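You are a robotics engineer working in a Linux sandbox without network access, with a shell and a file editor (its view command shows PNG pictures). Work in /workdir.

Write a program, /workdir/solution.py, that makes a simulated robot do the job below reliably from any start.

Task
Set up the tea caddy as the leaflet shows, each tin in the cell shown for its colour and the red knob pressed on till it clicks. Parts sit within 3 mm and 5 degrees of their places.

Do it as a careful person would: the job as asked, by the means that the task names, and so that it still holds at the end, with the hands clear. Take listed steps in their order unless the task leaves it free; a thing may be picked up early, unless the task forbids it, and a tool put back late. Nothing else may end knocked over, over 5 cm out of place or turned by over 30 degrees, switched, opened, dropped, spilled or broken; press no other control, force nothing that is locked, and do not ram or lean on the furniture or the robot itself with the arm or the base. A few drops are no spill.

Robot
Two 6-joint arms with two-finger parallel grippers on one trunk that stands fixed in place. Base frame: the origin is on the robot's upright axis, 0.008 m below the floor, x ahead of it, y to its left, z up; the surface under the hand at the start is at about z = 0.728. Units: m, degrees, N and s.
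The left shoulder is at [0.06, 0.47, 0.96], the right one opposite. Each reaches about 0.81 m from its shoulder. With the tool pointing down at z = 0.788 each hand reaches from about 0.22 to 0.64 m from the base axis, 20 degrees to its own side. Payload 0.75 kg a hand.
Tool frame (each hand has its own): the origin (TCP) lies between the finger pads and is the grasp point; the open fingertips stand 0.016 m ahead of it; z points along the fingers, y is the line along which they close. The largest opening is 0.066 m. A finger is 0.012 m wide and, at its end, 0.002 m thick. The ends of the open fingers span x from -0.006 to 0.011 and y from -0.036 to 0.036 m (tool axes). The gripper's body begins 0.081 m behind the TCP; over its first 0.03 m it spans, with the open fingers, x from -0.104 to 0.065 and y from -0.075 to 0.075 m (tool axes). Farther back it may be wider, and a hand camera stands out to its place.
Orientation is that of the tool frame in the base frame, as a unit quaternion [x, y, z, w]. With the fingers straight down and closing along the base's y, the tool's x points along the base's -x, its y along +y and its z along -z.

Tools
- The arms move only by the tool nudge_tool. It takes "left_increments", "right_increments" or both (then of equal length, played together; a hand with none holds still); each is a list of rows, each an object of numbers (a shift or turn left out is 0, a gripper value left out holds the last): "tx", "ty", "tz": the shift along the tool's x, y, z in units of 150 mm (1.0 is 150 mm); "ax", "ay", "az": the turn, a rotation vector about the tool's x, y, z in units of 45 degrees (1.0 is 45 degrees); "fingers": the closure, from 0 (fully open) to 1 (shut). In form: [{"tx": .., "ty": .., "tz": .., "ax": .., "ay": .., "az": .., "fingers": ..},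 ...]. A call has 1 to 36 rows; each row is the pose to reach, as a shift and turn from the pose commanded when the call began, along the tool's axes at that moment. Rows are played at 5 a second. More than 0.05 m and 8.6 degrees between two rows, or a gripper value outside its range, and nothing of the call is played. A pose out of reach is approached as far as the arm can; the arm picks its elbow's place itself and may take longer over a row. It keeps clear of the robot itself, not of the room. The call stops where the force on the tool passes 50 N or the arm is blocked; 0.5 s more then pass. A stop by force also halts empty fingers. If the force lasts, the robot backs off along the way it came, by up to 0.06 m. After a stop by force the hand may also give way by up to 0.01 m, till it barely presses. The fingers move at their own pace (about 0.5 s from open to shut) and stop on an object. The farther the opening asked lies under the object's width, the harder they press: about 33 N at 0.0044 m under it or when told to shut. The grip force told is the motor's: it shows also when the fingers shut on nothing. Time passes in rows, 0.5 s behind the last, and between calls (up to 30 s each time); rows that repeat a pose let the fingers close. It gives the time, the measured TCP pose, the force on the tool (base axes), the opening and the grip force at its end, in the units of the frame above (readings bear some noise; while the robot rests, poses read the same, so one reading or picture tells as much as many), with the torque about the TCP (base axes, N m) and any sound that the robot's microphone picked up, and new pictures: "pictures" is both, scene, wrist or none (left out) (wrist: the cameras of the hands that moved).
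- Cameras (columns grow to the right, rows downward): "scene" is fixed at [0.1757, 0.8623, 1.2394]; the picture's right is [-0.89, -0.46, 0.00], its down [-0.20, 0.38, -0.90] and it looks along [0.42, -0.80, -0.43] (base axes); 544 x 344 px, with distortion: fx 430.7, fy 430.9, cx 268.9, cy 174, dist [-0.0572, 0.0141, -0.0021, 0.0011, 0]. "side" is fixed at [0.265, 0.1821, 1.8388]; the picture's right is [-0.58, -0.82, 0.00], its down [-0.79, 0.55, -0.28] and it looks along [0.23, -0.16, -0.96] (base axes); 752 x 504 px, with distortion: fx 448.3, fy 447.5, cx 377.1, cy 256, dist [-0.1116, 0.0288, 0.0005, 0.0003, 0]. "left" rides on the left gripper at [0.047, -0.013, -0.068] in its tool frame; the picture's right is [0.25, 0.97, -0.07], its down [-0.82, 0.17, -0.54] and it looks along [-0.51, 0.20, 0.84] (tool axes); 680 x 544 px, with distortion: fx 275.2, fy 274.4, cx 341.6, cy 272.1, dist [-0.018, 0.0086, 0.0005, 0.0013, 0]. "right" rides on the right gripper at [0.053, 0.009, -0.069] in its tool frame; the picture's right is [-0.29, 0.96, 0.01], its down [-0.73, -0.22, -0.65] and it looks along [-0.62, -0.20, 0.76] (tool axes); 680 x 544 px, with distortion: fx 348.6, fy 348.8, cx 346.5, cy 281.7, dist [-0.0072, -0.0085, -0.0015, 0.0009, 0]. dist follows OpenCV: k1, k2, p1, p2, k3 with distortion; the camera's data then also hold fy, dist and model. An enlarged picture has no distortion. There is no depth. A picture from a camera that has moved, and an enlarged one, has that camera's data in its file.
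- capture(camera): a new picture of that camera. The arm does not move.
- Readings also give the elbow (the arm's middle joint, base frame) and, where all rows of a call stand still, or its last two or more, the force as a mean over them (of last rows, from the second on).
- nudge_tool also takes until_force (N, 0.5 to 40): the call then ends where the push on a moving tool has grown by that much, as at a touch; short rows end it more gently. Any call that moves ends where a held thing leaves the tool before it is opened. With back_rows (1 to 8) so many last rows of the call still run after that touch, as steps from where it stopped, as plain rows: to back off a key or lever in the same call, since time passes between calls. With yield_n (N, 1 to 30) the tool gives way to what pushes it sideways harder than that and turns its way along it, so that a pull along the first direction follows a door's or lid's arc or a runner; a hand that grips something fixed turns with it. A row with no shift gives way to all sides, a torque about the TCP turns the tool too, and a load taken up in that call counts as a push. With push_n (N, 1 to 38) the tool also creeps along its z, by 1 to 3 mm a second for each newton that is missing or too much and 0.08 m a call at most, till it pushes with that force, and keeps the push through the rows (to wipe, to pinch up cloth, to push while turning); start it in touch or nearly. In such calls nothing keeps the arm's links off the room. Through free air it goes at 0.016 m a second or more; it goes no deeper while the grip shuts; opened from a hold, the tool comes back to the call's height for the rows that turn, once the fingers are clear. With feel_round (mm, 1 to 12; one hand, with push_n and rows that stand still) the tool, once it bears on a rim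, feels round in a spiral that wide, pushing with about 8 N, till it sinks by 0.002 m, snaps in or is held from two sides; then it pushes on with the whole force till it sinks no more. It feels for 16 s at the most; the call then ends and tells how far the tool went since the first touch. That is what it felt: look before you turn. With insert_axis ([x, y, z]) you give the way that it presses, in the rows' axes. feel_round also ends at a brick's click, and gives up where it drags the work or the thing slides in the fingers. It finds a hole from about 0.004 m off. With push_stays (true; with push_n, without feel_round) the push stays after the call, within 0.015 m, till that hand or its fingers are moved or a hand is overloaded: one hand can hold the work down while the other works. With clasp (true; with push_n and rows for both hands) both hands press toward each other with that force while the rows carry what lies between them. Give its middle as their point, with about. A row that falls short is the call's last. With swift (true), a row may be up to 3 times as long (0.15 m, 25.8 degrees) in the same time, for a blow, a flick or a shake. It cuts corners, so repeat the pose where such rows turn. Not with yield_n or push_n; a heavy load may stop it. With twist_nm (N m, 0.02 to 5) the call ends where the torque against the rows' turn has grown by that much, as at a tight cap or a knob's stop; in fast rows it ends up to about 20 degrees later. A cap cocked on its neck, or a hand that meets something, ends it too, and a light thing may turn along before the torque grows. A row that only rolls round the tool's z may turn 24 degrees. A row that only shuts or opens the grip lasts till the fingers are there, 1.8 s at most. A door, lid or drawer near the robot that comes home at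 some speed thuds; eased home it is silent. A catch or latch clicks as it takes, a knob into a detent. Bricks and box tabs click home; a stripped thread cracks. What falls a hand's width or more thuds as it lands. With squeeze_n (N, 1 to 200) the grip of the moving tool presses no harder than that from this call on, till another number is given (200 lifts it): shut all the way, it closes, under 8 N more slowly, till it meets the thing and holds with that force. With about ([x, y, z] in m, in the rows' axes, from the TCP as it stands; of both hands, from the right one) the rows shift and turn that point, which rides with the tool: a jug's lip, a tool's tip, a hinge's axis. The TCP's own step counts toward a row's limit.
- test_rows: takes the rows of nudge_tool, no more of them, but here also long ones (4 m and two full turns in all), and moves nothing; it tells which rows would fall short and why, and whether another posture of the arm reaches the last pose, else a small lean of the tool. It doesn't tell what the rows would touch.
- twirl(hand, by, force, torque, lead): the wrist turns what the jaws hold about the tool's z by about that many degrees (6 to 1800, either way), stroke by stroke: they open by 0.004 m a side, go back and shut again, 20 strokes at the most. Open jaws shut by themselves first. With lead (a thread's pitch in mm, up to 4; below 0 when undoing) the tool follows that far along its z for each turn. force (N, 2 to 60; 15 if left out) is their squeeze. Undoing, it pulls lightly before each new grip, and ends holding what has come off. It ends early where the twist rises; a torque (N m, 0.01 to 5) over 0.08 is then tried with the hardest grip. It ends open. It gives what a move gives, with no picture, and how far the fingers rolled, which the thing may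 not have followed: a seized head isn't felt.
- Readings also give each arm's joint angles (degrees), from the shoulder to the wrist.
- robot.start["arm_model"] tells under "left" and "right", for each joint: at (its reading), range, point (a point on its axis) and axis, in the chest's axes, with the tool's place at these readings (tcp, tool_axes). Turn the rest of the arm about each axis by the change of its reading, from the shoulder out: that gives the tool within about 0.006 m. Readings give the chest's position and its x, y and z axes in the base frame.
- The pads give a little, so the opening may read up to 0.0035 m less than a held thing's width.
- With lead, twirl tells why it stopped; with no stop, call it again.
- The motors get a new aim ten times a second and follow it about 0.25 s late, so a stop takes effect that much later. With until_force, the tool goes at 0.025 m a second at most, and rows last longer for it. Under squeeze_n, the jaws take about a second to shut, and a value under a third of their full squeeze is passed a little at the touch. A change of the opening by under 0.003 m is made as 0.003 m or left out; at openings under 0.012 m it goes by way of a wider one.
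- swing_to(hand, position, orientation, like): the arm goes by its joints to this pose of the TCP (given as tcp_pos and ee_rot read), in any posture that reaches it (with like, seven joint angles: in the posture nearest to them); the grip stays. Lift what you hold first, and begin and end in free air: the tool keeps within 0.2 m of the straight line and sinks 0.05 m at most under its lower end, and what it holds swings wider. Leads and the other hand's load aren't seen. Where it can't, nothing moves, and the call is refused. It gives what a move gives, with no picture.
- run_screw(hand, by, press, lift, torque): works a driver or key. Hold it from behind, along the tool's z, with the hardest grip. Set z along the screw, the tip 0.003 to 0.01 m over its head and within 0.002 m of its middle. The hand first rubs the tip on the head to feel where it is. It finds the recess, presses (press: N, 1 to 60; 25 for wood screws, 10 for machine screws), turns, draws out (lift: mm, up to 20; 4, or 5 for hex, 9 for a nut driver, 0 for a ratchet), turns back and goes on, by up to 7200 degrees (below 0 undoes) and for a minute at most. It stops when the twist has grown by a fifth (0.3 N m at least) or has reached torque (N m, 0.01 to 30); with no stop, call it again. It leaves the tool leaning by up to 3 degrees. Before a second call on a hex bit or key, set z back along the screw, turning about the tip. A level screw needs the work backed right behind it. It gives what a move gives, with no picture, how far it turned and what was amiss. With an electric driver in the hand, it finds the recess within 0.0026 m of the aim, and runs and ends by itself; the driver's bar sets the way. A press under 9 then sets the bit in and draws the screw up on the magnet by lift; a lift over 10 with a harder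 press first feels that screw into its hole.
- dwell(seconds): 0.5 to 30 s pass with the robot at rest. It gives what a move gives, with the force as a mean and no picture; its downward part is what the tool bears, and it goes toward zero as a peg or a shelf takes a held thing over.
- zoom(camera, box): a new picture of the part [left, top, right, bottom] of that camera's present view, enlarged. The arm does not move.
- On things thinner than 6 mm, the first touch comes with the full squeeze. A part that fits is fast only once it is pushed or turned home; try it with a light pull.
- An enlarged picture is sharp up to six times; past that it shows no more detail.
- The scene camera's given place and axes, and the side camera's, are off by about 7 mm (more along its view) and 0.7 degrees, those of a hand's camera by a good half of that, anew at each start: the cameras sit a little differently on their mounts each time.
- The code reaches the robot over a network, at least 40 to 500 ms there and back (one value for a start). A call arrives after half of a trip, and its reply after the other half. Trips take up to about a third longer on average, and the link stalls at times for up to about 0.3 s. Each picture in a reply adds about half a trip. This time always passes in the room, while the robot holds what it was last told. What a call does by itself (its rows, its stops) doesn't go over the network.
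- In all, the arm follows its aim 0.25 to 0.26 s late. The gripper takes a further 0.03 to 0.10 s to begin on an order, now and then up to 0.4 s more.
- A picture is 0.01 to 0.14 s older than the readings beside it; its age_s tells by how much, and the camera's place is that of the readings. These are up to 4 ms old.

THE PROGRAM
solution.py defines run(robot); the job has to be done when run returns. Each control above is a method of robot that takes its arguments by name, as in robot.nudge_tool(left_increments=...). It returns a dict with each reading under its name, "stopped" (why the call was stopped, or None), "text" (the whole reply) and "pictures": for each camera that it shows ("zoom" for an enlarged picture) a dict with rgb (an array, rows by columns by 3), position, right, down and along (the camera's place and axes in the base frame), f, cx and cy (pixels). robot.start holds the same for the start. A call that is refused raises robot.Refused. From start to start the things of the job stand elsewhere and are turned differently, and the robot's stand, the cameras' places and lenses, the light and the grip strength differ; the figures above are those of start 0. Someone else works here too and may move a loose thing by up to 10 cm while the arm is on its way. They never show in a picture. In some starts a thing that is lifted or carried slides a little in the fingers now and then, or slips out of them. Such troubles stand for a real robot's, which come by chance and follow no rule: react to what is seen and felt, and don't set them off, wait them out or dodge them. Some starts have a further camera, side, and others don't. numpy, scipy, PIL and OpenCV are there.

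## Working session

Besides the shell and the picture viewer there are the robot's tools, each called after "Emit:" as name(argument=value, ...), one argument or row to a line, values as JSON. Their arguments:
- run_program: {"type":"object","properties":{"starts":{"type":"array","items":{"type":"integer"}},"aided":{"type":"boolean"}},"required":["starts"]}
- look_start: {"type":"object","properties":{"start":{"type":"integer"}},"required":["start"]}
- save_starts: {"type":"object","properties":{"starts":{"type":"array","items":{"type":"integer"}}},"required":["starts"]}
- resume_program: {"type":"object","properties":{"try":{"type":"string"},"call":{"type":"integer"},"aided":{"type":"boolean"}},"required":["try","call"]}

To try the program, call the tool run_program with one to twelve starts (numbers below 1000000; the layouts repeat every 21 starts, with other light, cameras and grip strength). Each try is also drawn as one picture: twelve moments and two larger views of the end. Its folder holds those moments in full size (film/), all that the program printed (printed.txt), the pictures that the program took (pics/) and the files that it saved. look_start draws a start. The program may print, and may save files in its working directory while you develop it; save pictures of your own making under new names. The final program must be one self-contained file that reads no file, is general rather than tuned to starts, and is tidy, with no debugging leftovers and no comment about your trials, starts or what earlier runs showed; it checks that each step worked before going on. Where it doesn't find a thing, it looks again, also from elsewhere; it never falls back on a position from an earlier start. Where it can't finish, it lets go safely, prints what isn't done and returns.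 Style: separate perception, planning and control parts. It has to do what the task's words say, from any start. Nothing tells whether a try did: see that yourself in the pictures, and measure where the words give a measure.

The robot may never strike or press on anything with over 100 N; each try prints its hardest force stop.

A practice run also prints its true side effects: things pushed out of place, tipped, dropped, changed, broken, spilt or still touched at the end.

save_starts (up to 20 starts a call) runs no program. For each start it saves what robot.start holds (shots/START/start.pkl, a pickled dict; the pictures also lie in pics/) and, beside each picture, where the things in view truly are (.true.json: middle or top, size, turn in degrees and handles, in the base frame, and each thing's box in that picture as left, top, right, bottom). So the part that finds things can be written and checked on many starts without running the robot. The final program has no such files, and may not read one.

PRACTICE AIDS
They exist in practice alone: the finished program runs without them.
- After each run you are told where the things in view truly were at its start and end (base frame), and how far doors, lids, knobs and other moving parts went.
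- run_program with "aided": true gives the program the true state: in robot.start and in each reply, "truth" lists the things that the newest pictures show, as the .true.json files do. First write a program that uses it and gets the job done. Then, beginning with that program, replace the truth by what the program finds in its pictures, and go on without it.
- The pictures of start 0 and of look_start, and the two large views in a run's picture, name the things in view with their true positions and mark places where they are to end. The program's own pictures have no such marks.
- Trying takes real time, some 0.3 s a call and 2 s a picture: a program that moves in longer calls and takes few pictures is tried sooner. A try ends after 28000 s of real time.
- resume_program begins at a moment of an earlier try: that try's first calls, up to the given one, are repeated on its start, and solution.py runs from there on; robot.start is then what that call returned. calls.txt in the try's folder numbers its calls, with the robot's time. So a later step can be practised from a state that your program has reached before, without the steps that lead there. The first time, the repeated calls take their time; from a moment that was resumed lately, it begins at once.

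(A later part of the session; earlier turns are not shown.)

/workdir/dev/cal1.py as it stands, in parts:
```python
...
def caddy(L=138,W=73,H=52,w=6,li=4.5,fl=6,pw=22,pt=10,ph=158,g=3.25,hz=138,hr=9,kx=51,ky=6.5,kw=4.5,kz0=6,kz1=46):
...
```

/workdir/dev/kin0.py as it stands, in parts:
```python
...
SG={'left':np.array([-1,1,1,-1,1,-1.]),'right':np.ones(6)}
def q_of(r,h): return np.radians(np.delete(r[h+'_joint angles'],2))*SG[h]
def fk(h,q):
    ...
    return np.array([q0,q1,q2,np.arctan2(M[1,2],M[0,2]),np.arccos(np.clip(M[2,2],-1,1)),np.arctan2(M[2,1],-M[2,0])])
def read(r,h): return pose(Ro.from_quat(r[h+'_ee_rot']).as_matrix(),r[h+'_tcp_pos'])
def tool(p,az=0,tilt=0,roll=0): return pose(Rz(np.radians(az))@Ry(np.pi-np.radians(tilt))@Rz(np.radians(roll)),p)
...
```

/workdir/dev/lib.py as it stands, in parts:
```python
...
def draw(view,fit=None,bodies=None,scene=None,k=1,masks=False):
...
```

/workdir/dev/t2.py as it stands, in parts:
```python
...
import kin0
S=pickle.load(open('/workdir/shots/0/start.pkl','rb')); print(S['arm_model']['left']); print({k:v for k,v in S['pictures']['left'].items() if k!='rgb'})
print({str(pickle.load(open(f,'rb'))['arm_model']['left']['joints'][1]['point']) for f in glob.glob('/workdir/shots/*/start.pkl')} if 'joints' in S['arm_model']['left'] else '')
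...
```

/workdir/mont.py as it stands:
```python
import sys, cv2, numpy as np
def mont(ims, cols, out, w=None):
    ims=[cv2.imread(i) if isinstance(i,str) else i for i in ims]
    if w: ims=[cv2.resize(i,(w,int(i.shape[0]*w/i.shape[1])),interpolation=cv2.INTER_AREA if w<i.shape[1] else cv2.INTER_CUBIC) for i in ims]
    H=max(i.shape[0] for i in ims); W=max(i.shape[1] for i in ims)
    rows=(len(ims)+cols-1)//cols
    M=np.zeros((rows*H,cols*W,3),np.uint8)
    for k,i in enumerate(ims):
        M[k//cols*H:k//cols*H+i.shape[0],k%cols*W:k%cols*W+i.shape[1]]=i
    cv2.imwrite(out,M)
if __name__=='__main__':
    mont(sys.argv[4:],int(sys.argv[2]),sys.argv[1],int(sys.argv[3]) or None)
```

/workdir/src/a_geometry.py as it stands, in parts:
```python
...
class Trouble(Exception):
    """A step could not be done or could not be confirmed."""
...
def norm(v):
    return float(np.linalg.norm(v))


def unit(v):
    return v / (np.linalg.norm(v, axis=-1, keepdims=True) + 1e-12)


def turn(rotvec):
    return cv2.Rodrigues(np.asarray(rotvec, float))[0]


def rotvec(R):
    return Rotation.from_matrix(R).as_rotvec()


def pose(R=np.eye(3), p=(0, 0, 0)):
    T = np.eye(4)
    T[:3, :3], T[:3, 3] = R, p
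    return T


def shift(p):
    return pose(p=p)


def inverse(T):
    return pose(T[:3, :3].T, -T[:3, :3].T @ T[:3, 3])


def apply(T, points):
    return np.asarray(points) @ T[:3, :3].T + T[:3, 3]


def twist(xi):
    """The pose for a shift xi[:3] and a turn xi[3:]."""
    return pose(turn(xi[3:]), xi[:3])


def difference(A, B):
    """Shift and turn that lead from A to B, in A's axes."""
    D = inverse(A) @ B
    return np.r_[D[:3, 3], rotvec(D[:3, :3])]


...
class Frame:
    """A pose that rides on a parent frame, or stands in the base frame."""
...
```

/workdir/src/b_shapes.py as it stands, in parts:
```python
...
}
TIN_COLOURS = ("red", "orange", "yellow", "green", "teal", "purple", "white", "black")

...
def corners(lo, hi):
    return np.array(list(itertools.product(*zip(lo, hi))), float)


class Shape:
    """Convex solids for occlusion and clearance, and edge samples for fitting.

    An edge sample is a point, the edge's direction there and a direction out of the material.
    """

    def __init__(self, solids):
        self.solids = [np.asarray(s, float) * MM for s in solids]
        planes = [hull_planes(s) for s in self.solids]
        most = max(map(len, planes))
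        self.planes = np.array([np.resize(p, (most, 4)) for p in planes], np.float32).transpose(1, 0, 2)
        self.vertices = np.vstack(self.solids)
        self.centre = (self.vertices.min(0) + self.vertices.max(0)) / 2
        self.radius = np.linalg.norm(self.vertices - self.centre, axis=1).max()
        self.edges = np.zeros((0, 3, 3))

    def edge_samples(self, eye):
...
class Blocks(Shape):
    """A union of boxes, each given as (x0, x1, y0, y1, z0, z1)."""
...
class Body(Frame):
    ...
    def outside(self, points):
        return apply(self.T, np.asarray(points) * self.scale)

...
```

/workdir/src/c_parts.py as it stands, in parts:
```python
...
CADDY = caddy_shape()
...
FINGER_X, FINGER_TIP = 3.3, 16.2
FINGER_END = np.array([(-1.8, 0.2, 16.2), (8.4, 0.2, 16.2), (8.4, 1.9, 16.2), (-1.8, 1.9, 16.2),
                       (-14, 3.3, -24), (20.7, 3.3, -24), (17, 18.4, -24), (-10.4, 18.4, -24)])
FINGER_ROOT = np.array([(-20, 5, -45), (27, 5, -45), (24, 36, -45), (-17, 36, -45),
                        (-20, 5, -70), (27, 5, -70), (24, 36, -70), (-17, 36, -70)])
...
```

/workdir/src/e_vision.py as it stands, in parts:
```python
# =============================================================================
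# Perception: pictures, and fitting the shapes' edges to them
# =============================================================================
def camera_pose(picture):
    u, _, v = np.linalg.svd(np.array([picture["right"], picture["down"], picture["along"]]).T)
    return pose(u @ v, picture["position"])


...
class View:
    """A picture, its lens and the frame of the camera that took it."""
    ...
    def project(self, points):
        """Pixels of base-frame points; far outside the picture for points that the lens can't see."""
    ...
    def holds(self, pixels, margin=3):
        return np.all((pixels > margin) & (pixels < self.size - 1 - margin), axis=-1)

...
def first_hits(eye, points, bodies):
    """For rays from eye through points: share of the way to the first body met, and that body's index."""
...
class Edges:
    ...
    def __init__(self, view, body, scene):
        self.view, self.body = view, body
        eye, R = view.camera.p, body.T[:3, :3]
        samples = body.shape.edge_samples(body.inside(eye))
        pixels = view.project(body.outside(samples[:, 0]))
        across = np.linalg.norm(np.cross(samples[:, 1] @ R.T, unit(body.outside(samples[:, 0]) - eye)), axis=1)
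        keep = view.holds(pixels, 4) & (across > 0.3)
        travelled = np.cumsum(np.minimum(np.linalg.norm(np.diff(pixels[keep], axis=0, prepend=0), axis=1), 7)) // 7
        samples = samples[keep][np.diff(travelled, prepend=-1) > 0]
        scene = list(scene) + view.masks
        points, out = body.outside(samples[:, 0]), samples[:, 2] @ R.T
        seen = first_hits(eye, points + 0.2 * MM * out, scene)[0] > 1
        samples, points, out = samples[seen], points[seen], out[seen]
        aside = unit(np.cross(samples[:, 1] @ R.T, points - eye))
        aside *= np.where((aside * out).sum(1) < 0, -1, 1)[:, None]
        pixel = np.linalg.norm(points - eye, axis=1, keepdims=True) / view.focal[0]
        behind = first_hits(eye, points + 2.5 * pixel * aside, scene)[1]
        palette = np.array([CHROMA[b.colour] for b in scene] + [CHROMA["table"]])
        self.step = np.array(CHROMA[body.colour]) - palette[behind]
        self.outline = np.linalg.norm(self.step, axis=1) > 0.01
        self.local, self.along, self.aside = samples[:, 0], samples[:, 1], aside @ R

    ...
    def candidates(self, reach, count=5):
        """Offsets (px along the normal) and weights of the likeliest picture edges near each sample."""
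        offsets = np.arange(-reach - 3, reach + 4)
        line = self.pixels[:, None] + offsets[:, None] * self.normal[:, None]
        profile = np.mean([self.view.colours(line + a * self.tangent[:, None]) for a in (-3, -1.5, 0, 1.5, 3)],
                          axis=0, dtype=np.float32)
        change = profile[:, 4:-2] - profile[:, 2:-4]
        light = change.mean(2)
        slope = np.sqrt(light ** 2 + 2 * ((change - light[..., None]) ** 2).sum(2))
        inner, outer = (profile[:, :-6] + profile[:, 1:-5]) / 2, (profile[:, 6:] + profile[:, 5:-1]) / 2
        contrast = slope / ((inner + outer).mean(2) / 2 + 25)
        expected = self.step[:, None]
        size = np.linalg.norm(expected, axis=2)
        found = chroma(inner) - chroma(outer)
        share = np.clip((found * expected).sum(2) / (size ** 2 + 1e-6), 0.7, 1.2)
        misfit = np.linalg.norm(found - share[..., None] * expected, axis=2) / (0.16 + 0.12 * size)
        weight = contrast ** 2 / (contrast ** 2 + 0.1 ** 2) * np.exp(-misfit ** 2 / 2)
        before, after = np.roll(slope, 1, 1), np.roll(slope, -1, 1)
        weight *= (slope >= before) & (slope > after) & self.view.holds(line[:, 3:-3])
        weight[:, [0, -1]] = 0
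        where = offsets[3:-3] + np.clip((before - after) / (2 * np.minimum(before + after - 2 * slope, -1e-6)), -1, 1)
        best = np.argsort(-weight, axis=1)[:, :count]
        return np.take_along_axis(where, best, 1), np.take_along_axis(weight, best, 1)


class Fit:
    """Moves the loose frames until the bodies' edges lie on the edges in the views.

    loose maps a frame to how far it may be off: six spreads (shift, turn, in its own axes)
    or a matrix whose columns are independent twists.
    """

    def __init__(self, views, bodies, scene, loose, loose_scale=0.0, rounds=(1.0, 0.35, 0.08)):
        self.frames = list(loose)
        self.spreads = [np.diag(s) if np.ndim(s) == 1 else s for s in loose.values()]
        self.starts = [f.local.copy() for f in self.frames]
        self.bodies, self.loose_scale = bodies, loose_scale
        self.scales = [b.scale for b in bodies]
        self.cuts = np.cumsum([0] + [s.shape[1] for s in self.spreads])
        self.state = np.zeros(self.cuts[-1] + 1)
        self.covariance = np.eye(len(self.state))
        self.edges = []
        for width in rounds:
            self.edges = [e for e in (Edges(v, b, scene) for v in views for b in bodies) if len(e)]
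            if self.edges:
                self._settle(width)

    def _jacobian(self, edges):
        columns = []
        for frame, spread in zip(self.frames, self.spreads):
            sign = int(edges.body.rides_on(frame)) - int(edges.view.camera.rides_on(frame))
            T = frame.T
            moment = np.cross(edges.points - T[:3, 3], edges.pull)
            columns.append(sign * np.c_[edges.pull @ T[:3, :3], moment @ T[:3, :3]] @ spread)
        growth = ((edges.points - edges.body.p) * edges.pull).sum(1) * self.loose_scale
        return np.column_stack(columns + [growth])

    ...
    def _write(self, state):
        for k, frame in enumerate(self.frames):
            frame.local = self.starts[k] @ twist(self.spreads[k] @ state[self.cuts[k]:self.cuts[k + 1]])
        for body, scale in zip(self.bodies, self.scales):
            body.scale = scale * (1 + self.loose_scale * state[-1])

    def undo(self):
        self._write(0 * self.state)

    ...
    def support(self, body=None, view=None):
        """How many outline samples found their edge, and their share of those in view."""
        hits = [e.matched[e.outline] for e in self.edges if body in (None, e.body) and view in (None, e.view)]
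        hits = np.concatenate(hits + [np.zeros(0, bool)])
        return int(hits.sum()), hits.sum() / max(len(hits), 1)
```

View /workdir/v/a.png

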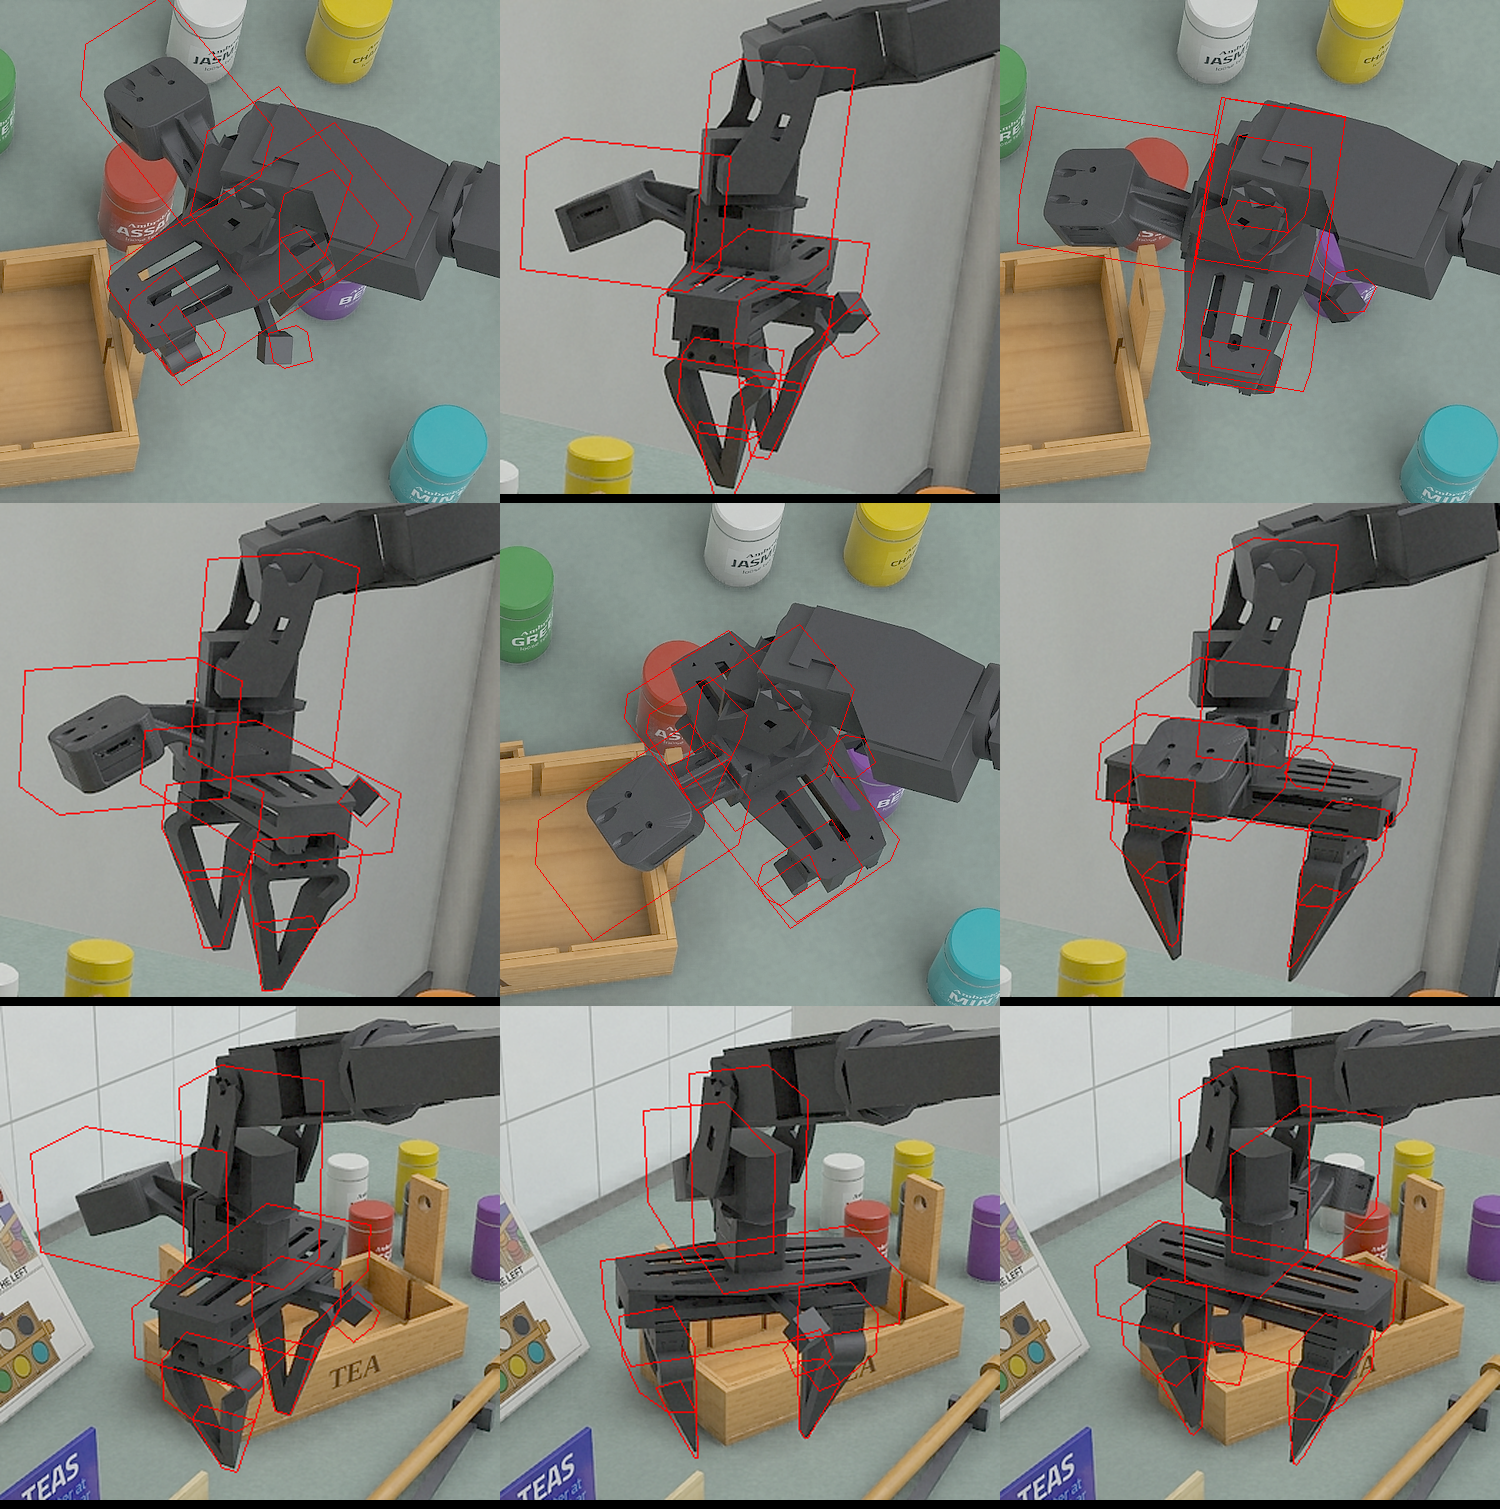

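```bash
cd /workdir && python3 - <<'E'
import re
p='src/c_parts.py'; s=open(p).read()
s=s[:s.index('FINGER_ROOT =')]+'''FINGER_ROOT = np.array([(-20, 5, -47), (27, 5, -47), (24, 31, -47), (-17, 31, -47),
                        (-16, 5, -75), (23, 5, -75), (23, 31, -75), (-16, 31, -75)])
FINGERS = [Shape([FINGER_END * (1, s, 1), np.vstack([FINGER_END[4:], FINGER_ROOT]) * (1, s, 1)],
                 lines=[(0, 1), (1, 2), (2, 3), (3, 0), (0, 4), (1, 5), (2, 6), (3, 7)]) for s in (-1, 1)]
PALM = Blocks([(-24, 30, -75, 75, -99, -75), (-28, 28, -30, 30, -215, -99),
               (-108, -28, -23, 23, -140, -98), (30, 68, -26, 26, -88, -62)])
LINKS = [Blocks([(-32, 32, -45, 45, 0, 330)], 50), Blocks([(-25, 25, -45, 45, 0, 315)], 50)]
OPENING = 66 * MM
'''
open(p,'w').write(s)
p='src/b_shapes.py'; s=open(p).read()
s=s.replace('''    def __init__(self, solids):
''','''    def __init__(self, solids, lines=()):
''').replace('''        self.edges = np.zeros((0, 3, 3))
''','''        self.skin = np.vstack([skin_points(s) for s in self.solids])
        first, samples = self.solids[0], []
        for a, b in lines:
            faces = planes[0][np.abs(planes[0] @ np.r_[(first[a] + first[b]) / 2, 1]) < 1e-6]
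            samples += [(p, unit(first[b] - first[a]), unit(faces[:, :3].sum(0)))
                        for p in np.linspace(first[a], first[b], int(norm(first[b] - first[a]) / MM) + 2)[1:-1]]
        self.edges = np.reshape(samples, (-1, 3, 3))
''').replace('''class Shape:''','''def skin_points(vertices, spacing=12 * MM):
    """Points along the edges and face diagonals of a convex solid, with its corners."""
    pairs = {tuple(sorted(pair)) for face in ConvexHull(vertices).simplices for pair in itertools.combinations(face, 2)}
    points = np.vstack([np.linspace(vertices[a], vertices[b], int(2 * norm(vertices[a] - vertices[b]) / spacing) + 2)
                        for a, b in pairs])
    points = points[np.argsort(-np.linalg.norm((points - vertices.mean(0)) / np.ptp(vertices, axis=0), axis=1))]
    return np.vstack([vertices, points[np.unique(points // spacing, axis=0, return_index=True)[1]]])


class Shape:''').replace('''TIN_COLOURS =''','''DARK_COLOURS = ("grey", "black")
TIN_COLOURS =''')
open(p,'w').write(s)
p='src/e_vision.py'; s=open(p).read()
s=s.replace('''        self.outline = np.linalg.norm(self.step, axis=1) > 0.01
''','''        dark = np.array([b.colour in DARK_COLOURS for b in scene] + [False], int)
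        self.darker = (body.colour in DARK_COLOURS) - dark[behind]
        self.outline = (np.linalg.norm(self.step, axis=1) > 0.1) | (self.darker != 0)
''').replace('''        before, after = np.roll''','''        rise = self.darker[:, None] * np.log((outer.max(2) + 6) / (inner.max(2) + 6))
        weight *= np.where(self.darker[:, None] == 0, 1, np.clip(rise / 0.4, 0, 1))
        before, after = np.roll''').replace('''    def __init__(self, views, bodies, scene, loose, loose_scale=0.0, rounds=(1.0, 0.35, 0.08)):
''','''    def __init__(self, sights, scene, loose, rounds=(1.0, 0.35, 0.08)):
''').replace('''        self.bodies, self.loose_scale = bodies, loose_scale
        self.scales = [b.scale for b in bodies]
''','').replace('np.zeros(self.cuts[-1] + 1)','np.zeros(self.cuts[-1])').replace('for v in views for b in bodies)','for v, b in sights)').replace('''        growth = ((edges.points - edges.body.p) * edges.pull).sum(1) * self.loose_scale
        return np.column_stack(columns + [growth])''','''        return np.hstack(columns)''').replace('''        for body, scale in zip(self.bodies, self.scales):
            body.scale = scale * (1 + self.loose_scale * state[-1])
''','').replace('''    loose maps a frame''','''    sights are pairs of a view and a body. loose maps a frame''')
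open(p,'w').write(s)
E
cat > src/d_kinematics.py <<'E'


# =============================================================================
# The arms as the program knows them
# =============================================================================

UPPER_ARM, FOREARM, HAND, CRANK = 0.30585, 0.3, 0.1997, 0.196
REACH = 0.596
MOVING_JOINTS = [0, 1, 3, 4, 5, 6]


class Chain:
    """One arm's kinematics, with the errors of its readings and the mount of its camera."""

    def __init__(self, name, start):
        model = start["arm_model"][name]
        self.name, self.side = name, 1 if name == "left" else -1
        self.shoulder = np.add(start["chest position"], model["point"][1])
        self.signs = np.where([1, 0, 0, 1, 0, 1], np.sign(model["axis"][0][2]), 1)
        self.limits = np.array(model["range"])[MOVING_JOINTS] * DEG
        self.offsets, self.sag = np.zeros(6), np.zeros(6)
        self.mount = inverse(self.forward(self.read(start))) @ camera_pose(start["pictures"][name])

    def frames(self, q):
        """The poses of upper arm, forearm and tool."""
        waist = turn(Z * q[0])
        upper = pose(waist @ turn(Y * (q[1] + CRANK)), self.shoulder)
        fore = pose(waist @ turn(Y * (q[1] + q[2])), apply(upper, Z * UPPER_ARM))
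        R = fore[:3, :3] @ turn(Z * q[3]) @ turn(Y * q[4]) @ turn(Z * q[5])
        return upper, fore, pose(R, apply(fore, Z * FOREARM) + HAND * R[:, 2])

    def forward(self, q):
        return self.frames(q)[2]

    def jacobian(self, q, point=(0, 0, 0)):
        """Shift of a point of the tool, and the tool's turn, per turn of each joint."""
        upper, fore, tool = self.frames(q)
        axes = np.array([Z, upper[:3, 1], fore[:3, 1], fore[:3, 2], fore[:3, :3] @ turn(Z * q[3]) @ Y, tool[:3, 2]])
        pivots = np.array([self.shoulder] * 2 + [fore[:3, 3]] * 2 + [apply(fore, Z * FOREARM)] * 2)
        return np.vstack([np.cross(axes, apply(tool, point) - pivots).T, axes.T])

    def wrist(self, T):
        return T[:3, 3] - HAND * T[:3, 2] - self.shoulder

    def solve(self, T):
        w = self.wrist(T)
        bend = np.arccos(np.clip((w @ w - UPPER_ARM ** 2 - FOREARM ** 2) / (2 * UPPER_ARM * FOREARM), -1, 1))
        lean = np.arctan2(norm(w[:2]), w[2]) - np.arctan2(FOREARM * np.sin(bend), UPPER_ARM + FOREARM * np.cos(bend))
        waist = np.arctan2(w[1], w[0])
        M = (turn(Z * waist) @ turn(Y * (lean + bend))).T @ T[:3, :3]
        return np.array([waist, lean - CRANK, bend + CRANK, np.arctan2(M[1, 2], M[0, 2]),
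                         np.arccos(np.clip(M[2, 2], -1, 1)), np.arctan2(M[2, 1], -M[2, 0])])

    def read(self, reply):
        """The joint readings, sharpened by the finer reading of the tool's pose."""
        q = np.array(reply[self.name + "_joint angles"])[MOVING_JOINTS] * self.signs * DEG
        T = self.forward(q)
        gap = np.r_[reply[self.name + "_tcp_pos"] - T[:3, 3],
                    rotvec(Rotation.from_quat(reply[self.name + "_ee_rot"]).as_matrix() @ T[:3, :3].T)]
        J, weights = self.jacobian(q), np.repeat([200.0, 1.0], 3)
        return q + np.linalg.solve(J.T * weights @ J + np.eye(6), J.T @ (weights * gap))

    def levers(self, q):
        """The lever of the hand's weight about each joint."""
        return -self.jacobian(q, (-0.01, 0, -0.1))[2]

    def error(self, q):
        return self.offsets + self.sag * self.levers(q)

    def readings_for(self, T):
        """The joint readings at which the tool truly stands at T."""
        q = self.solve(T)
        return q - self.error(q - self.offsets)

    def strain(self, T):
        """0 for an easy posture, 1 where the arm's range ends."""
        reach = norm(self.wrist(T))
        if reach > REACH:
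            return 1 + (reach - REACH) / 0.03
        q = self.solve(T) - self.offsets
        room = min(np.minimum(q - self.limits[:, 0], self.limits[:, 1] - q).min(), q[4] - 12 * DEG)
        return max(0, 1 + (reach - REACH) / 0.03, 1 - (room - 3 * DEG) / (12 * DEG), 1 + (0.2 - reach) / 0.04)


class Limb:
    """The bodies of an arm at one moment. trim is what a picture has added to the tool's pose."""

    def __init__(self, chain, q, width):
        self.chain, self.q, self.width, self.trim = chain, q, width, pose()
        self.tool = Body("hand", PALM, "grey", pose())
        self.camera = Frame(chain.mount, self.tool)
        self.fingers = [Body("finger", shape, "grey", pose(), parent=self.tool) for shape in FINGERS]
        self.links = [Body("arm", shape, "grey", pose()) for shape in LINKS]
        self.bodies = [self.tool, *self.fingers, *self.links]
        self.place()

    def place(self):
        self.links[0].local, self.links[1].local, tool = self.chain.frames(self.q + self.chain.error(self.q))
        self.tool.local, self.camera.local = tool @ self.trim, self.chain.mount
        for finger, side in zip(self.fingers, (-1, 1)):
            finger.local = shift(side * self.width / 2 * Y)
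E
cat > src/f_calibration.py <<'E'


def spreads(shifts, turns):
    """Spreads for a fit, from mm and degrees."""
    return np.r_[np.ones(3) * shifts * MM, np.ones(3) * turns * DEG]


class Shot:
    """A hand camera's picture, with both arms as they stood."""

    def __init__(self, picture, arm, other):
        self.picture = picture
        self.limb, self.other = (Limb(a.chain, a.q, a.width) for a in (arm, other))
        self.view = View(picture, self.limb.camera, self.limb.fingers + self.other.bodies)

    def refresh(self):
        self.limb.place()
        self.other.place()


def calibrate_mount(chain, shots):
    """Find the camera's place on the hand from the outlines of the fingers."""
    camera, sights = Frame(chain.mount), []
    for shot in shots:
        fingers = [Body(f.name, f.shape, f.colour, f.local) for f in shot.limb.fingers]
        view = View(shot.picture, camera, fingers)
        sights += [(view, finger) for finger in fingers]
    fit = Fit(sights, [], {camera: spreads((3, 3, 6), 0.25)}, rounds=(1.3, 0.8, 0.4, 0.2, 0.1))
    if fit.support()[1] < 0.5:
        raise Trouble(f"the {chain.name} camera doesn't show its fingers clearly")
    chain.mount = camera.local
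    return fit


class Calibration:
    """Joint errors, the parts' scale and the caddy's poses, from the cameras' poses relative to the caddy."""

    ARM_SPREADS = np.r_[[2 * DEG] * 6, np.array([0, 0.6, 2, 15, 15, 0]) * DEG, [0.25 * DEG] * 3]

    def __init__(self, chains):
        self.chains, self.mounts = chains, [chain.mount for chain in chains]
        self.places, self.sightings = [], []

    def new_place(self, caddy):
        self.places.append(caddy.T.copy())

    def add(self, shot, caddy, scene, spread):
        """Locate a shot's camera by the caddy's edges; tell whether that succeeded."""
        camera, limb = shot.view.camera, shot.limb
        fit = Fit([(shot.view, caddy)], scene, {camera: spread}, rounds=(1, 0.6, 0.3, 0.12, 0.03))
        seen = inverse(caddy.T) @ camera.T
        seen[:3, 3] /= caddy.scale
        fit.undo()
        count, share = fit.support()
        if count < 50 or share < 0.6:
            return False
        covariance = fit.covariance * np.outer(spread, spread) + np.diag(spreads(0.3, 0.06) ** 2)
        whiten = np.linalg.cholesky(np.linalg.inv(covariance)).T
        self.sightings.append((limb.chain, limb.q, limb.chain.levers(limb.q), len(self.places) - 1, seen, whiten))
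        return True

    def _adopt(self, x):
        tip = shift(Z * FINGER_TIP * MM)
        for chain, mount, values in zip(self.chains, self.mounts, x[:30].reshape(2, 15) * self.ARM_SPREADS):
            chain.offsets, chain.sag = values[:6], values[6:12]
            chain.mount = tip @ pose(turn(values[12:])) @ inverse(tip) @ mount
        places = [T @ twist(np.array([dx * 0.05, dy * 0.05, x[31] * 0.02, 0, 0, angle * 0.2]))
                  for T, (dx, dy, angle) in zip(self.places, x[32:].reshape(-1, 3))]
        for T in places:
            T[2, 3] = places[0][2, 3]
        return 1 + 0.06 * x[30], places

    def _misfits(self, x):
        scale, places = self._adopt(x)
        gaps = [whiten @ difference(places[k] @ pose(seen[:3, :3], scale * seen[:3, 3]),
                                    chain.forward(q + chain.offsets + chain.sag * levers) @ chain.mount)
                for chain, q, levers, k, seen, whiten in self.sightings]
        return np.concatenate([x] + [gap / (1 + gap @ gap / 30) ** 0.25 for gap in gaps])

    def solve(self, caddy):
        x = least_squares(self._misfits, np.zeros(32 + 3 * len(self.places)), ftol=1e-3, max_nfev=20).x
        caddy.scale, places = self._adopt(x)
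        caddy.put(places[-1])
        return x
E
cd dev && cat > t4.py <<'E'
from lib import *
def truth(r,n): return [t for t in r['truth'] if t['name']==n]
def load(run,tags):
    L=pickle.load(open(f'/workdir/runs/{run}/log.pkl','rb')); S=L[0][3]
    C={h:Chain(h,S) for h in('left','right')}; shots=[]
    for tag,h,cmd,r in L[1:]:
        if h in r['pictures'] and (tags is None or tag in tags):
            o='left' if h=='right' else 'right'
            shots.append(Shot(r['pictures'][h],*(Limb(C[k],C[k].read(r),r[k+'_gripper_width']) for k in(h,o)))); shots[-1].tag=tag
    return S,C,shots
def tcaddy(S):
    t=truth(S,'tea caddy')[0]; s=truth(S,'caddy handle')[0]['size'][2]/.329
    return Body('caddy',CADDY,'oak',pose(turn(Z*t['yaw']*DEG),[*t['centre'][:2],t['foot_top_z'][0]])@shift([0,-.006*s,0]),s)
def calib(run,n=8,verbose=True):
    S,C,shots=load(run,None); c=tcaddy(S); T0,s0=c.T.copy(),c.scale
    for h in C:
        m=C[h].mount; f=calibrate_mount(C[h],[s for s in shots if s.limb.chain is C[h] and s.limb.width>.02 and s.tag!='park'][-8:])
        if verbose: print(run,h,f.support(),difference(m,C[h].mount)/spreads(1,1))
    for s in shots: s.refresh()
    K=Calibration(list(C.values())); K.new_place(c); t=time.time()
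    ok=[K.add(s,c,[c],spreads(12,3)) for h in C for s in [s for s in shots if s.limb.chain is C[h] and s.tag in('cal','tea caddy')][:n]]
    t1=time.time(); x=K.solve(c)
    for s in shots: s.refresh()
    if verbose:
      print('  ',sum(ok),len(ok),round(t1-t,1),round(time.time()-t1,1),'scale',round(s0,4),round(c.scale,4),difference(T0,c.T)/spreads(1,1),'chi',K._misfits(x)[len(x):].std().round(2))
      for h in C: print('    ',(C[h].offsets/DEG).round(2),(C[h].sag/DEG).round(1))
    return S,C,shots,c
if __name__=='__main__':
  for run in ['008_start0','008_start84','009_start1','009_start7','009_start17']:
    calib(run,7); 
    if run[2]=='9': calib(run,16)
E
python3 t4.py
```

```text
008_start0 left (516, np.float64(0.6807387862796834)) [ 0.604  2.282  2.785 -0.25  -0.366 -0.468]
008_start0 right (558, np.float64(0.6220735785953178)) [-0.187  1.671  2.983 -0.245  0.112  0.387]
   14 14 0.8 0.4 scale 1.0608 1.0657 [ 0.063  2.21  -0.123  0.     0.     0.06 ] chi 0.43
     [ 0.45  0.46 -0.24 -1.01  0.31  3.06] [ 0.  -0.2 -0.3 -0.1  0.7  0. ]
     [ 0.25  0.08  0.04 -0.43 -0.38  0.1 ] [-0.   0.1 -0.8  2.   2.5  0. ]
008_start84 left (814, np.float64(0.805940594059406)) [-0.079 -2.235  0.224  0.259 -0.636  0.056]
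008_start84 right (602, np.float64(0.6438502673796791)) [-1.23   2.705  5.995 -0.351 -0.013 -0.188]
   14 14 0.9 0.4 scale 1.0608 1.0656 [-1.497  2.749 -0.253  0.     0.     0.188] chi 0.59
     [ 0.56  0.23 -0.26 -0.95  0.33  2.67] [ 0.   0.1  0.  -0.3  0.   0. ]
     [ 0.35  0.4  -0.34 -0.43 -0.31  0.06] [-0.  -0.  -0.6  1.1  1.4 -0. ]
009_start1 left (659, np.float64(0.8405612244897959)) [-0.694 -7.491 -6.385  0.049 -0.328  0.031]
009_start1 right (673, np.float64(0.7129237288135594)) [-3.039 -3.867 -1.545 -0.045  0.449  0.225]
   14 14 0.7 0.5 scale 1.0608 1.0651 [-6.04   3.668 -0.042  0.     0.    -0.066] chi 0.45
     [-0.03  0.02 -0.19  1.54 -0.03 -6.73] [ 0.   0.1  0.4  2.   0.6 -0. ]
     [-0.13 -0.    0.11  2.01 -2.28  1.18] [-0.  -0.1 -0.8  1.8  1.2  0. ]
009_start1 left (659, np.float64(0.8405612244897959)) [-0.694 -7.491 -6.385  0.049 -0.328  0.031]
009_start1 right (673, np.float64(0.7129237288135594)) [-3.039 -3.867 -1.545 -0.045  0.449  0.225]
   32 32 1.6 1.2 scale 1.0608 1.0658 [-5.72   4.092 -0.412  0.     0.    -0.077] chi 0.58
     [-0.05  0.17 -0.27  1.56  0.   -6.75] [-0.   0.   0.1  1.2  0.6  0. ]
     [-0.19  0.04  0.13  2.   -2.25  1.19] [-0.  -0.2 -1.   2.2  2.2  0. ]
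009_start7 left (728, np.float64(0.7913043478260869)) [ 0.21  -1.995  3.063 -0.054 -0.538  0.048]
009_start7 right (573, np.float64(0.8328488372093024)) [-1.469  3.165 -6.389 -0.001  0.124  0.395]
   14 14 0.7 0.4 scale 0.9271 0.9299 [-2.024  2.226  0.306  0.     0.    -0.36 ] chi 0.55
     [-1.01  0.06 -0.67  2.96 -0.04 -0.15] [ 0.   0.3  0.7  3.8 -1.8 -0. ]
     [-0.03 -0.01  0.02  0.78 -1.2   2.02] [-0.  -0.2 -0.   0.9  2.7 -0. ]
009_start7 left (728, np.float64(0.7913043478260869)) [ 0.21  -1.995  3.063 -0.054 -0.538  0.048]
009_start7 right (573, np.float64(0.8328488372093024)) [-1.469  3.165 -6.389 -0.001  0.124  0.395]
   32 32 1.6 0.8 scale 0.9271 0.9307 [-0.984  2.671 -0.916  0.     0.    -0.399] chi 0.75
     [-1.04  0.33 -1.05  2.94 -0.22 -0.13] [-0.   0.2  1.5  3.6  0.2 -0. ]
     [-0.16 -0.07  0.38  0.86 -1.26  1.9 ] [ 0.  -0.1 -0.5  1.2  1.  -0. ]
009_start17 left (868, np.float64(0.9041666666666667)) [-1.63   1.487  1.121 -0.068 -0.3   -0.144]
009_start17 right (708, np.float64(0.8119266055045872)) [-0.43  -0.948  3.467  0.002  0.009  0.061]
   14 14 0.7 0.5 scale 0.9818 0.989 [-0.398  0.007 -1.118  0.     0.     0.213] chi 0.33
     [-0.94  0.13  0.19  2.86 -0.42  0.16] [-0.  -0.   0.   0.4  0.9 -0. ]
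     [-0.5   0.06 -0.07  1.36  0.47  3.3 ] [ 0.  -0.1  0.2  0.5 -1.4  0. ]
009_start17 left (868, np.float64(0.9041666666666667)) [-1.63   1.487  1.121 -0.068 -0.3   -0.144]
009_start17 right (708, np.float64(0.8119266055045872)) [-0.43  -0.948  3.467  0.002  0.009  0.061]
   32 32 1.6 0.9 scale 0.9818 0.9881 [ 0.062  0.057 -0.532  0.     0.     0.139] chi 0.4
     [-0.96  0.21  0.33  2.88 -0.41  0.23] [-0.  -0.1 -0.5 -0.1  0.4  0. ]
     [-0.52  0.09 -0.13  1.36  0.51  3.34] [ 0.  -0.1  0.2  0.3 -0.6 -0. ]
```

```bash
cd /workdir && sed -i 's/ARM_SPREADS = .*/ARM_SPREADS = np.array([0.7, 0.5, 0.6, 2.5, 2.5, 3.5, 0, 0.6, 1.2, 4, 4, 0, 0.25, 0.25, 0.25]) * DEG/' src/f_calibration.py && cd dev && cat > t5.py <<'E'
from t4 import *
from collections import defaultdict
NAMES=dict(assam='red',rooibos='orange',chamomile='yellow',green='green',mint='teal',berry='purple',jasmine='white',chai='black')
def tbodies(S,s):
    B=[]
    for t in S['truth']:
        n=t['name']; T=pose(turn(Z*t['yaw']*DEG),[*t['centre'][:2],t['foot_top_z'][0]])
        if 'tin' in n: B.append(Body('tin',TIN,NAMES[n.split()[0]],T,s))
        if 'knob' in n: B.append(Body('knob',KNOB,'red',T,s))
        if 'short' in n: B.append(Body('short',SHORT,'birch',T,s))
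        if 'long' in n: B+=[Body('long',LONG,'birch',T,s),Body('rack',RACK,'grey',T@shift([0,-.04*s,-.008*s]),s)]
        if 'card' in n: B.append(Body('card',CARD,'blue',T,s))
        if n=='caddy handle':
            a=(t['yaw']+90)%180; B.append(Body('rod',ROD,'oak',pose(turn(Z*a*DEG)@turn(Y*t['tilt']*DEG),t['centre'])@shift([0,0,-ROD_LENGTH/2*MM*s]),s))
    return B
if __name__=='__main__':
  G=defaultdict(list); ims=defaultdict(list); COL=defaultdict(list)
  for run in ['008_start0','009_start1','009_start7','009_start17']:
    S,C,shots,c=calib(run,16,False); B=tbodies(S,c.scale); scene=B+[c]
    for b in B:
        ctr=b.outside(b.shape.centre); V=[s.view for s in shots if s.view.holds(s.view.project(ctr),30) and first_hits(s.view.camera.p,ctr[None],s.view.masks)[0][0]>1]
        V=sorted(V,key=lambda v:norm(v.camera.p-ctr))[:12]; T0=b.T.copy()
        f=Fit([(v,b) for v in V],scene,{b:spreads(3,(0,0,1.5) if b.name in('tin','knob','rack') else 1.5)})
        if b.name!='tin' or b.colour in('black','white') : print(run,b.name,b.colour,len(V),f.support()[0],round(f.support()[1],2),(difference(T0,b.T)/spreads(1,1)).round(1),'z',round((b.p[2]-c.p[2])/MM/c.scale,1))
        for e in f.edges:
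            for p,a,o,g,pl,al in zip(e.local/MM,e.aside,e.outline,e.gap,e.pull,e.along):
                if not o or abs(g)>4: continue
                if isinstance(b.shape,Turned): k=(round(norm(p[:2]),1),'side') if abs(al[2])>.9 else (round(norm(p[:2]),1),round(p[2],1)) if abs(a[2])>.6 else None
                else: ax=int(np.argmax(abs(a))); k=('xyz'[ax],round(abs(p[ax]),1)) if abs(a[ax])>.85 else None
                if k: G[(b.name,*map(str,k))].append(g/norm(pl)/MM)
        if V and (b.name!='tin' or b.colour=='teal') and b.name in('rod','knob','rack','tin'):
            v=V[1 if len(V)>1 else 0]
            for q,r in {'rod':[((0,0,12),30),((0,0,315),30)],'knob':[((0,0,10),24)],'rack':[((0,-30,10),90)],'tin':[((0,0,42),60)]}[b.name]:
                k=int(round(180/r)); im=draw(v,f,k=k); u=((v.project(b.at(*q))+.5)*k); ims[run].append(cv2.getRectSubPix(im,(340,340),tuple(u.astype(int).tolist())))
  print(*[f"{' '.join(k)}: {np.median(v):.2f} ({len(v)})" for k,v in sorted(G.items()) if len(v)>8],sep='; ')
  mont(sum(ims.values(),[]),5,'/workdir/v/a.png')
E
python3 t5.py
```

```text
008_start0 short birch 3 76 0.96 [-0.3  0.7 -1.6 -0.6 -0.2  0.4] z 7.0
008_start0 short birch 12 389 0.94 [-0.9  1.3 -1.8  0.5 -0.5  0.2] z 6.8
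008_start0 short birch 12 306 0.88 [-1.2  1.9 -2.   0.1 -1.1  0.2] z 6.6
008_start0 long birch 12 636 0.95 [-2.   1.8 -2.5  0.3 -0.3  0.3] z 6.1
008_start0 rack grey 12 583 0.74 [-1.2  2.  -0.5  0.   0.   0.3] z 0.1
008_start0 card blue 12 393 0.93 [-2.4  2.3 -3.1 -0.1 -0.2 -0.1] z 5.6
008_start0 tin white 12 200 0.88 [ 1.   1.7 -1.3  0.   0.  -0. ] z -1.2
008_start0 tin black 12 178 0.83 [ 3.   4.7 -3.2  0.   0.  -0. ] z -2.9
008_start0 rod oak 12 1514 0.95 [ 1.4 -1.1  2.8  0.  -0.1  0. ] z 23.2
008_start0 knob red 12 297 0.83 [-0.3  1.2 -0.2  0.   0.  -0. ] z -0.1
009_start1 short birch 12 536 0.91 [-4.6 -1.4 -0.6 -0.2 -0.1  0.2] z 7.2
009_start1 short birch 12 546 0.93 [-5.2 -1.7 -0.5 -0.1 -0.2  0.2] z 7.4
009_start1 short birch 12 485 0.96 [-5.2 -1.  -1.6  0.2 -0.2  0.2] z 6.3
009_start1 long birch 12 973 0.96 [-5.4 -0.7 -1.3  0.3 -0.2  0.2] z 6.6
009_start1 rack grey 12 549 0.41 [-6.2 -1.3  2.5  0.   0.   0.3] z 2.1
009_start1 card blue 12 604 0.98 [-6.6  0.5 -1.6  0.4 -0.   0.2] z 6.4
009_start1 tin white 12 305 0.86 [-6.4 -3.9 -1.   0.   0.  -0. ] z -0.6
009_start1 tin black 12 311 0.82 [-5.6  5.4 -1.9  0.   0.  -0. ] z -1.5
009_start1 rod oak 12 1172 0.95 [ 0.9 -7.5 -0.4 -0.9 -0.1  0. ] z 22.9
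009_start1 knob red 12 244 0.72 [-6.6  2.3  0.7  0.   0.  -0. ] z 1.0
009_start7 short birch 12 476 0.89 [-1.4  2.6 -0.6 -0.1  0.1 -0.2] z 7.8
009_start7 short birch 12 482 0.89 [-1.3  3.3 -0.3  0.1  0.1 -0.2] z 8.0
009_start7 short birch 12 501 0.91 [-1.8  3.1 -0.2  0.3  0.1  0.3] z 8.2
009_start7 long birch 12 983 0.91 [-1.8  3.5 -0.3  0.4 -0.1 -0.2] z 8.1
009_start7 rack grey 12 596 0.47 [-2.7  2.8  1.   0.   0.  -0.3] z 1.4
009_start7 card blue 12 354 0.7 [-1.6  4.6 -0.3  0.7 -0.3 -0.4] z 8.1
009_start7 tin white 12 365 0.87 [-2.8  1.9 -2.2  0.   0.  -0. ] z -1.5
009_start7 tin black 12 277 0.86 [ 0.1  3.4 -2.7  0.   0.  -0. ] z -2.1
009_start7 rod oak 12 907 0.9 [ 1.9 -2.2  3.  -0.1 -0.4  0. ] z 22.5
009_start7 knob red 12 216 0.83 [ 0.1  2.7 -0.1  0.   0.  -0. ] z 0.7
009_start17 short birch 12 476 0.96 [-0.2 -1.  -1.  -0.1 -0.   0.3] z 7.6
009_start17 short birch 12 643 0.94 [-0.5 -0.8 -1.2 -0.   0.   0.2] z 7.5
009_start17 short birch 12 521 0.95 [-0.7 -0.5 -0.8  0.2 -0.1  0.2] z 7.9
009_start17 long birch 12 898 0.92 [-0.6  0.3 -2.1  0.1  0.4  0.4] z 6.5
009_start17 rack grey 12 500 0.39 [-1.4  0.1  0.7  0.   0.   0.3] z 1.4
009_start17 card blue 12 482 0.88 [-0.4  0.5 -3.2  0.3 -0.2  0.3] z 5.4
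009_start17 tin white 12 328 0.93 [ 0.8 -1.7 -2.   0.   0.  -0. ] z -1.4
009_start17 tin black 12 301 0.78 [ 0.9 -1.1 -2.4  0.   0.  -0. ] z -1.9
009_start17 rod oak 12 56 0.06 [ -3.7 -10.7   0.7  -5.4  -0.2  -0. ] z 32.9
009_start17 knob red 12 287 0.87 [-0.  -2.5 -0.3  0.   0.  -0. ] z 0.2
card x 50.0: -0.43 (473); card y 2.5: -0.01 (983); card z 115.0: 1.12 (41); knob 11.0 21.0: -0.92 (32); knob 14.0 0.0: 0.13 (21); knob 14.0 side: -0.35 (157); long x 131.0: -0.69 (90); long x 3.0: -0.18 (81); long x 62.0: -0.16 (52); long x 68.0: -0.56 (76); long y 2.5: 0.05 (2999); long z 44.0: 0.41 (10); rack x 28.0: 0.34 (1297); rack x 42.0: 0.10 (1276); rack y 3.5: 0.37 (244); rack y 36.5: 0.26 (310); rack y 43.5: 0.45 (180); rack y 76.5: 0.23 (196); rack y 83.5: 0.72 (98); rack y 98.0: 1.13 (269); rack z 0.0: 0.29 (45); rack z 26.0: -0.02 (197); rod 14.0 0.0: -0.49 (154); rod 14.0 18.0: -0.12 (92); rod 14.0 side: -0.19 (187); rod 5.5 329.0: -0.84 (36); rod 5.5 side: -0.30 (49); rod 8.0 317.0: -0.16 (20); rod 8.0 side: -0.05 (3850); short x 3.0: 0.00 (122); short x 66.0: -0.57 (283); short y 2.5: 0.04 (5148); short z 0.0: -1.30 (10); short z 44.0: -0.27 (38); tin 24.0 0.0: -1.88 (634); tin 24.0 85.0: -0.12 (1632); tin 24.0 side: -0.28 (4805)
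```

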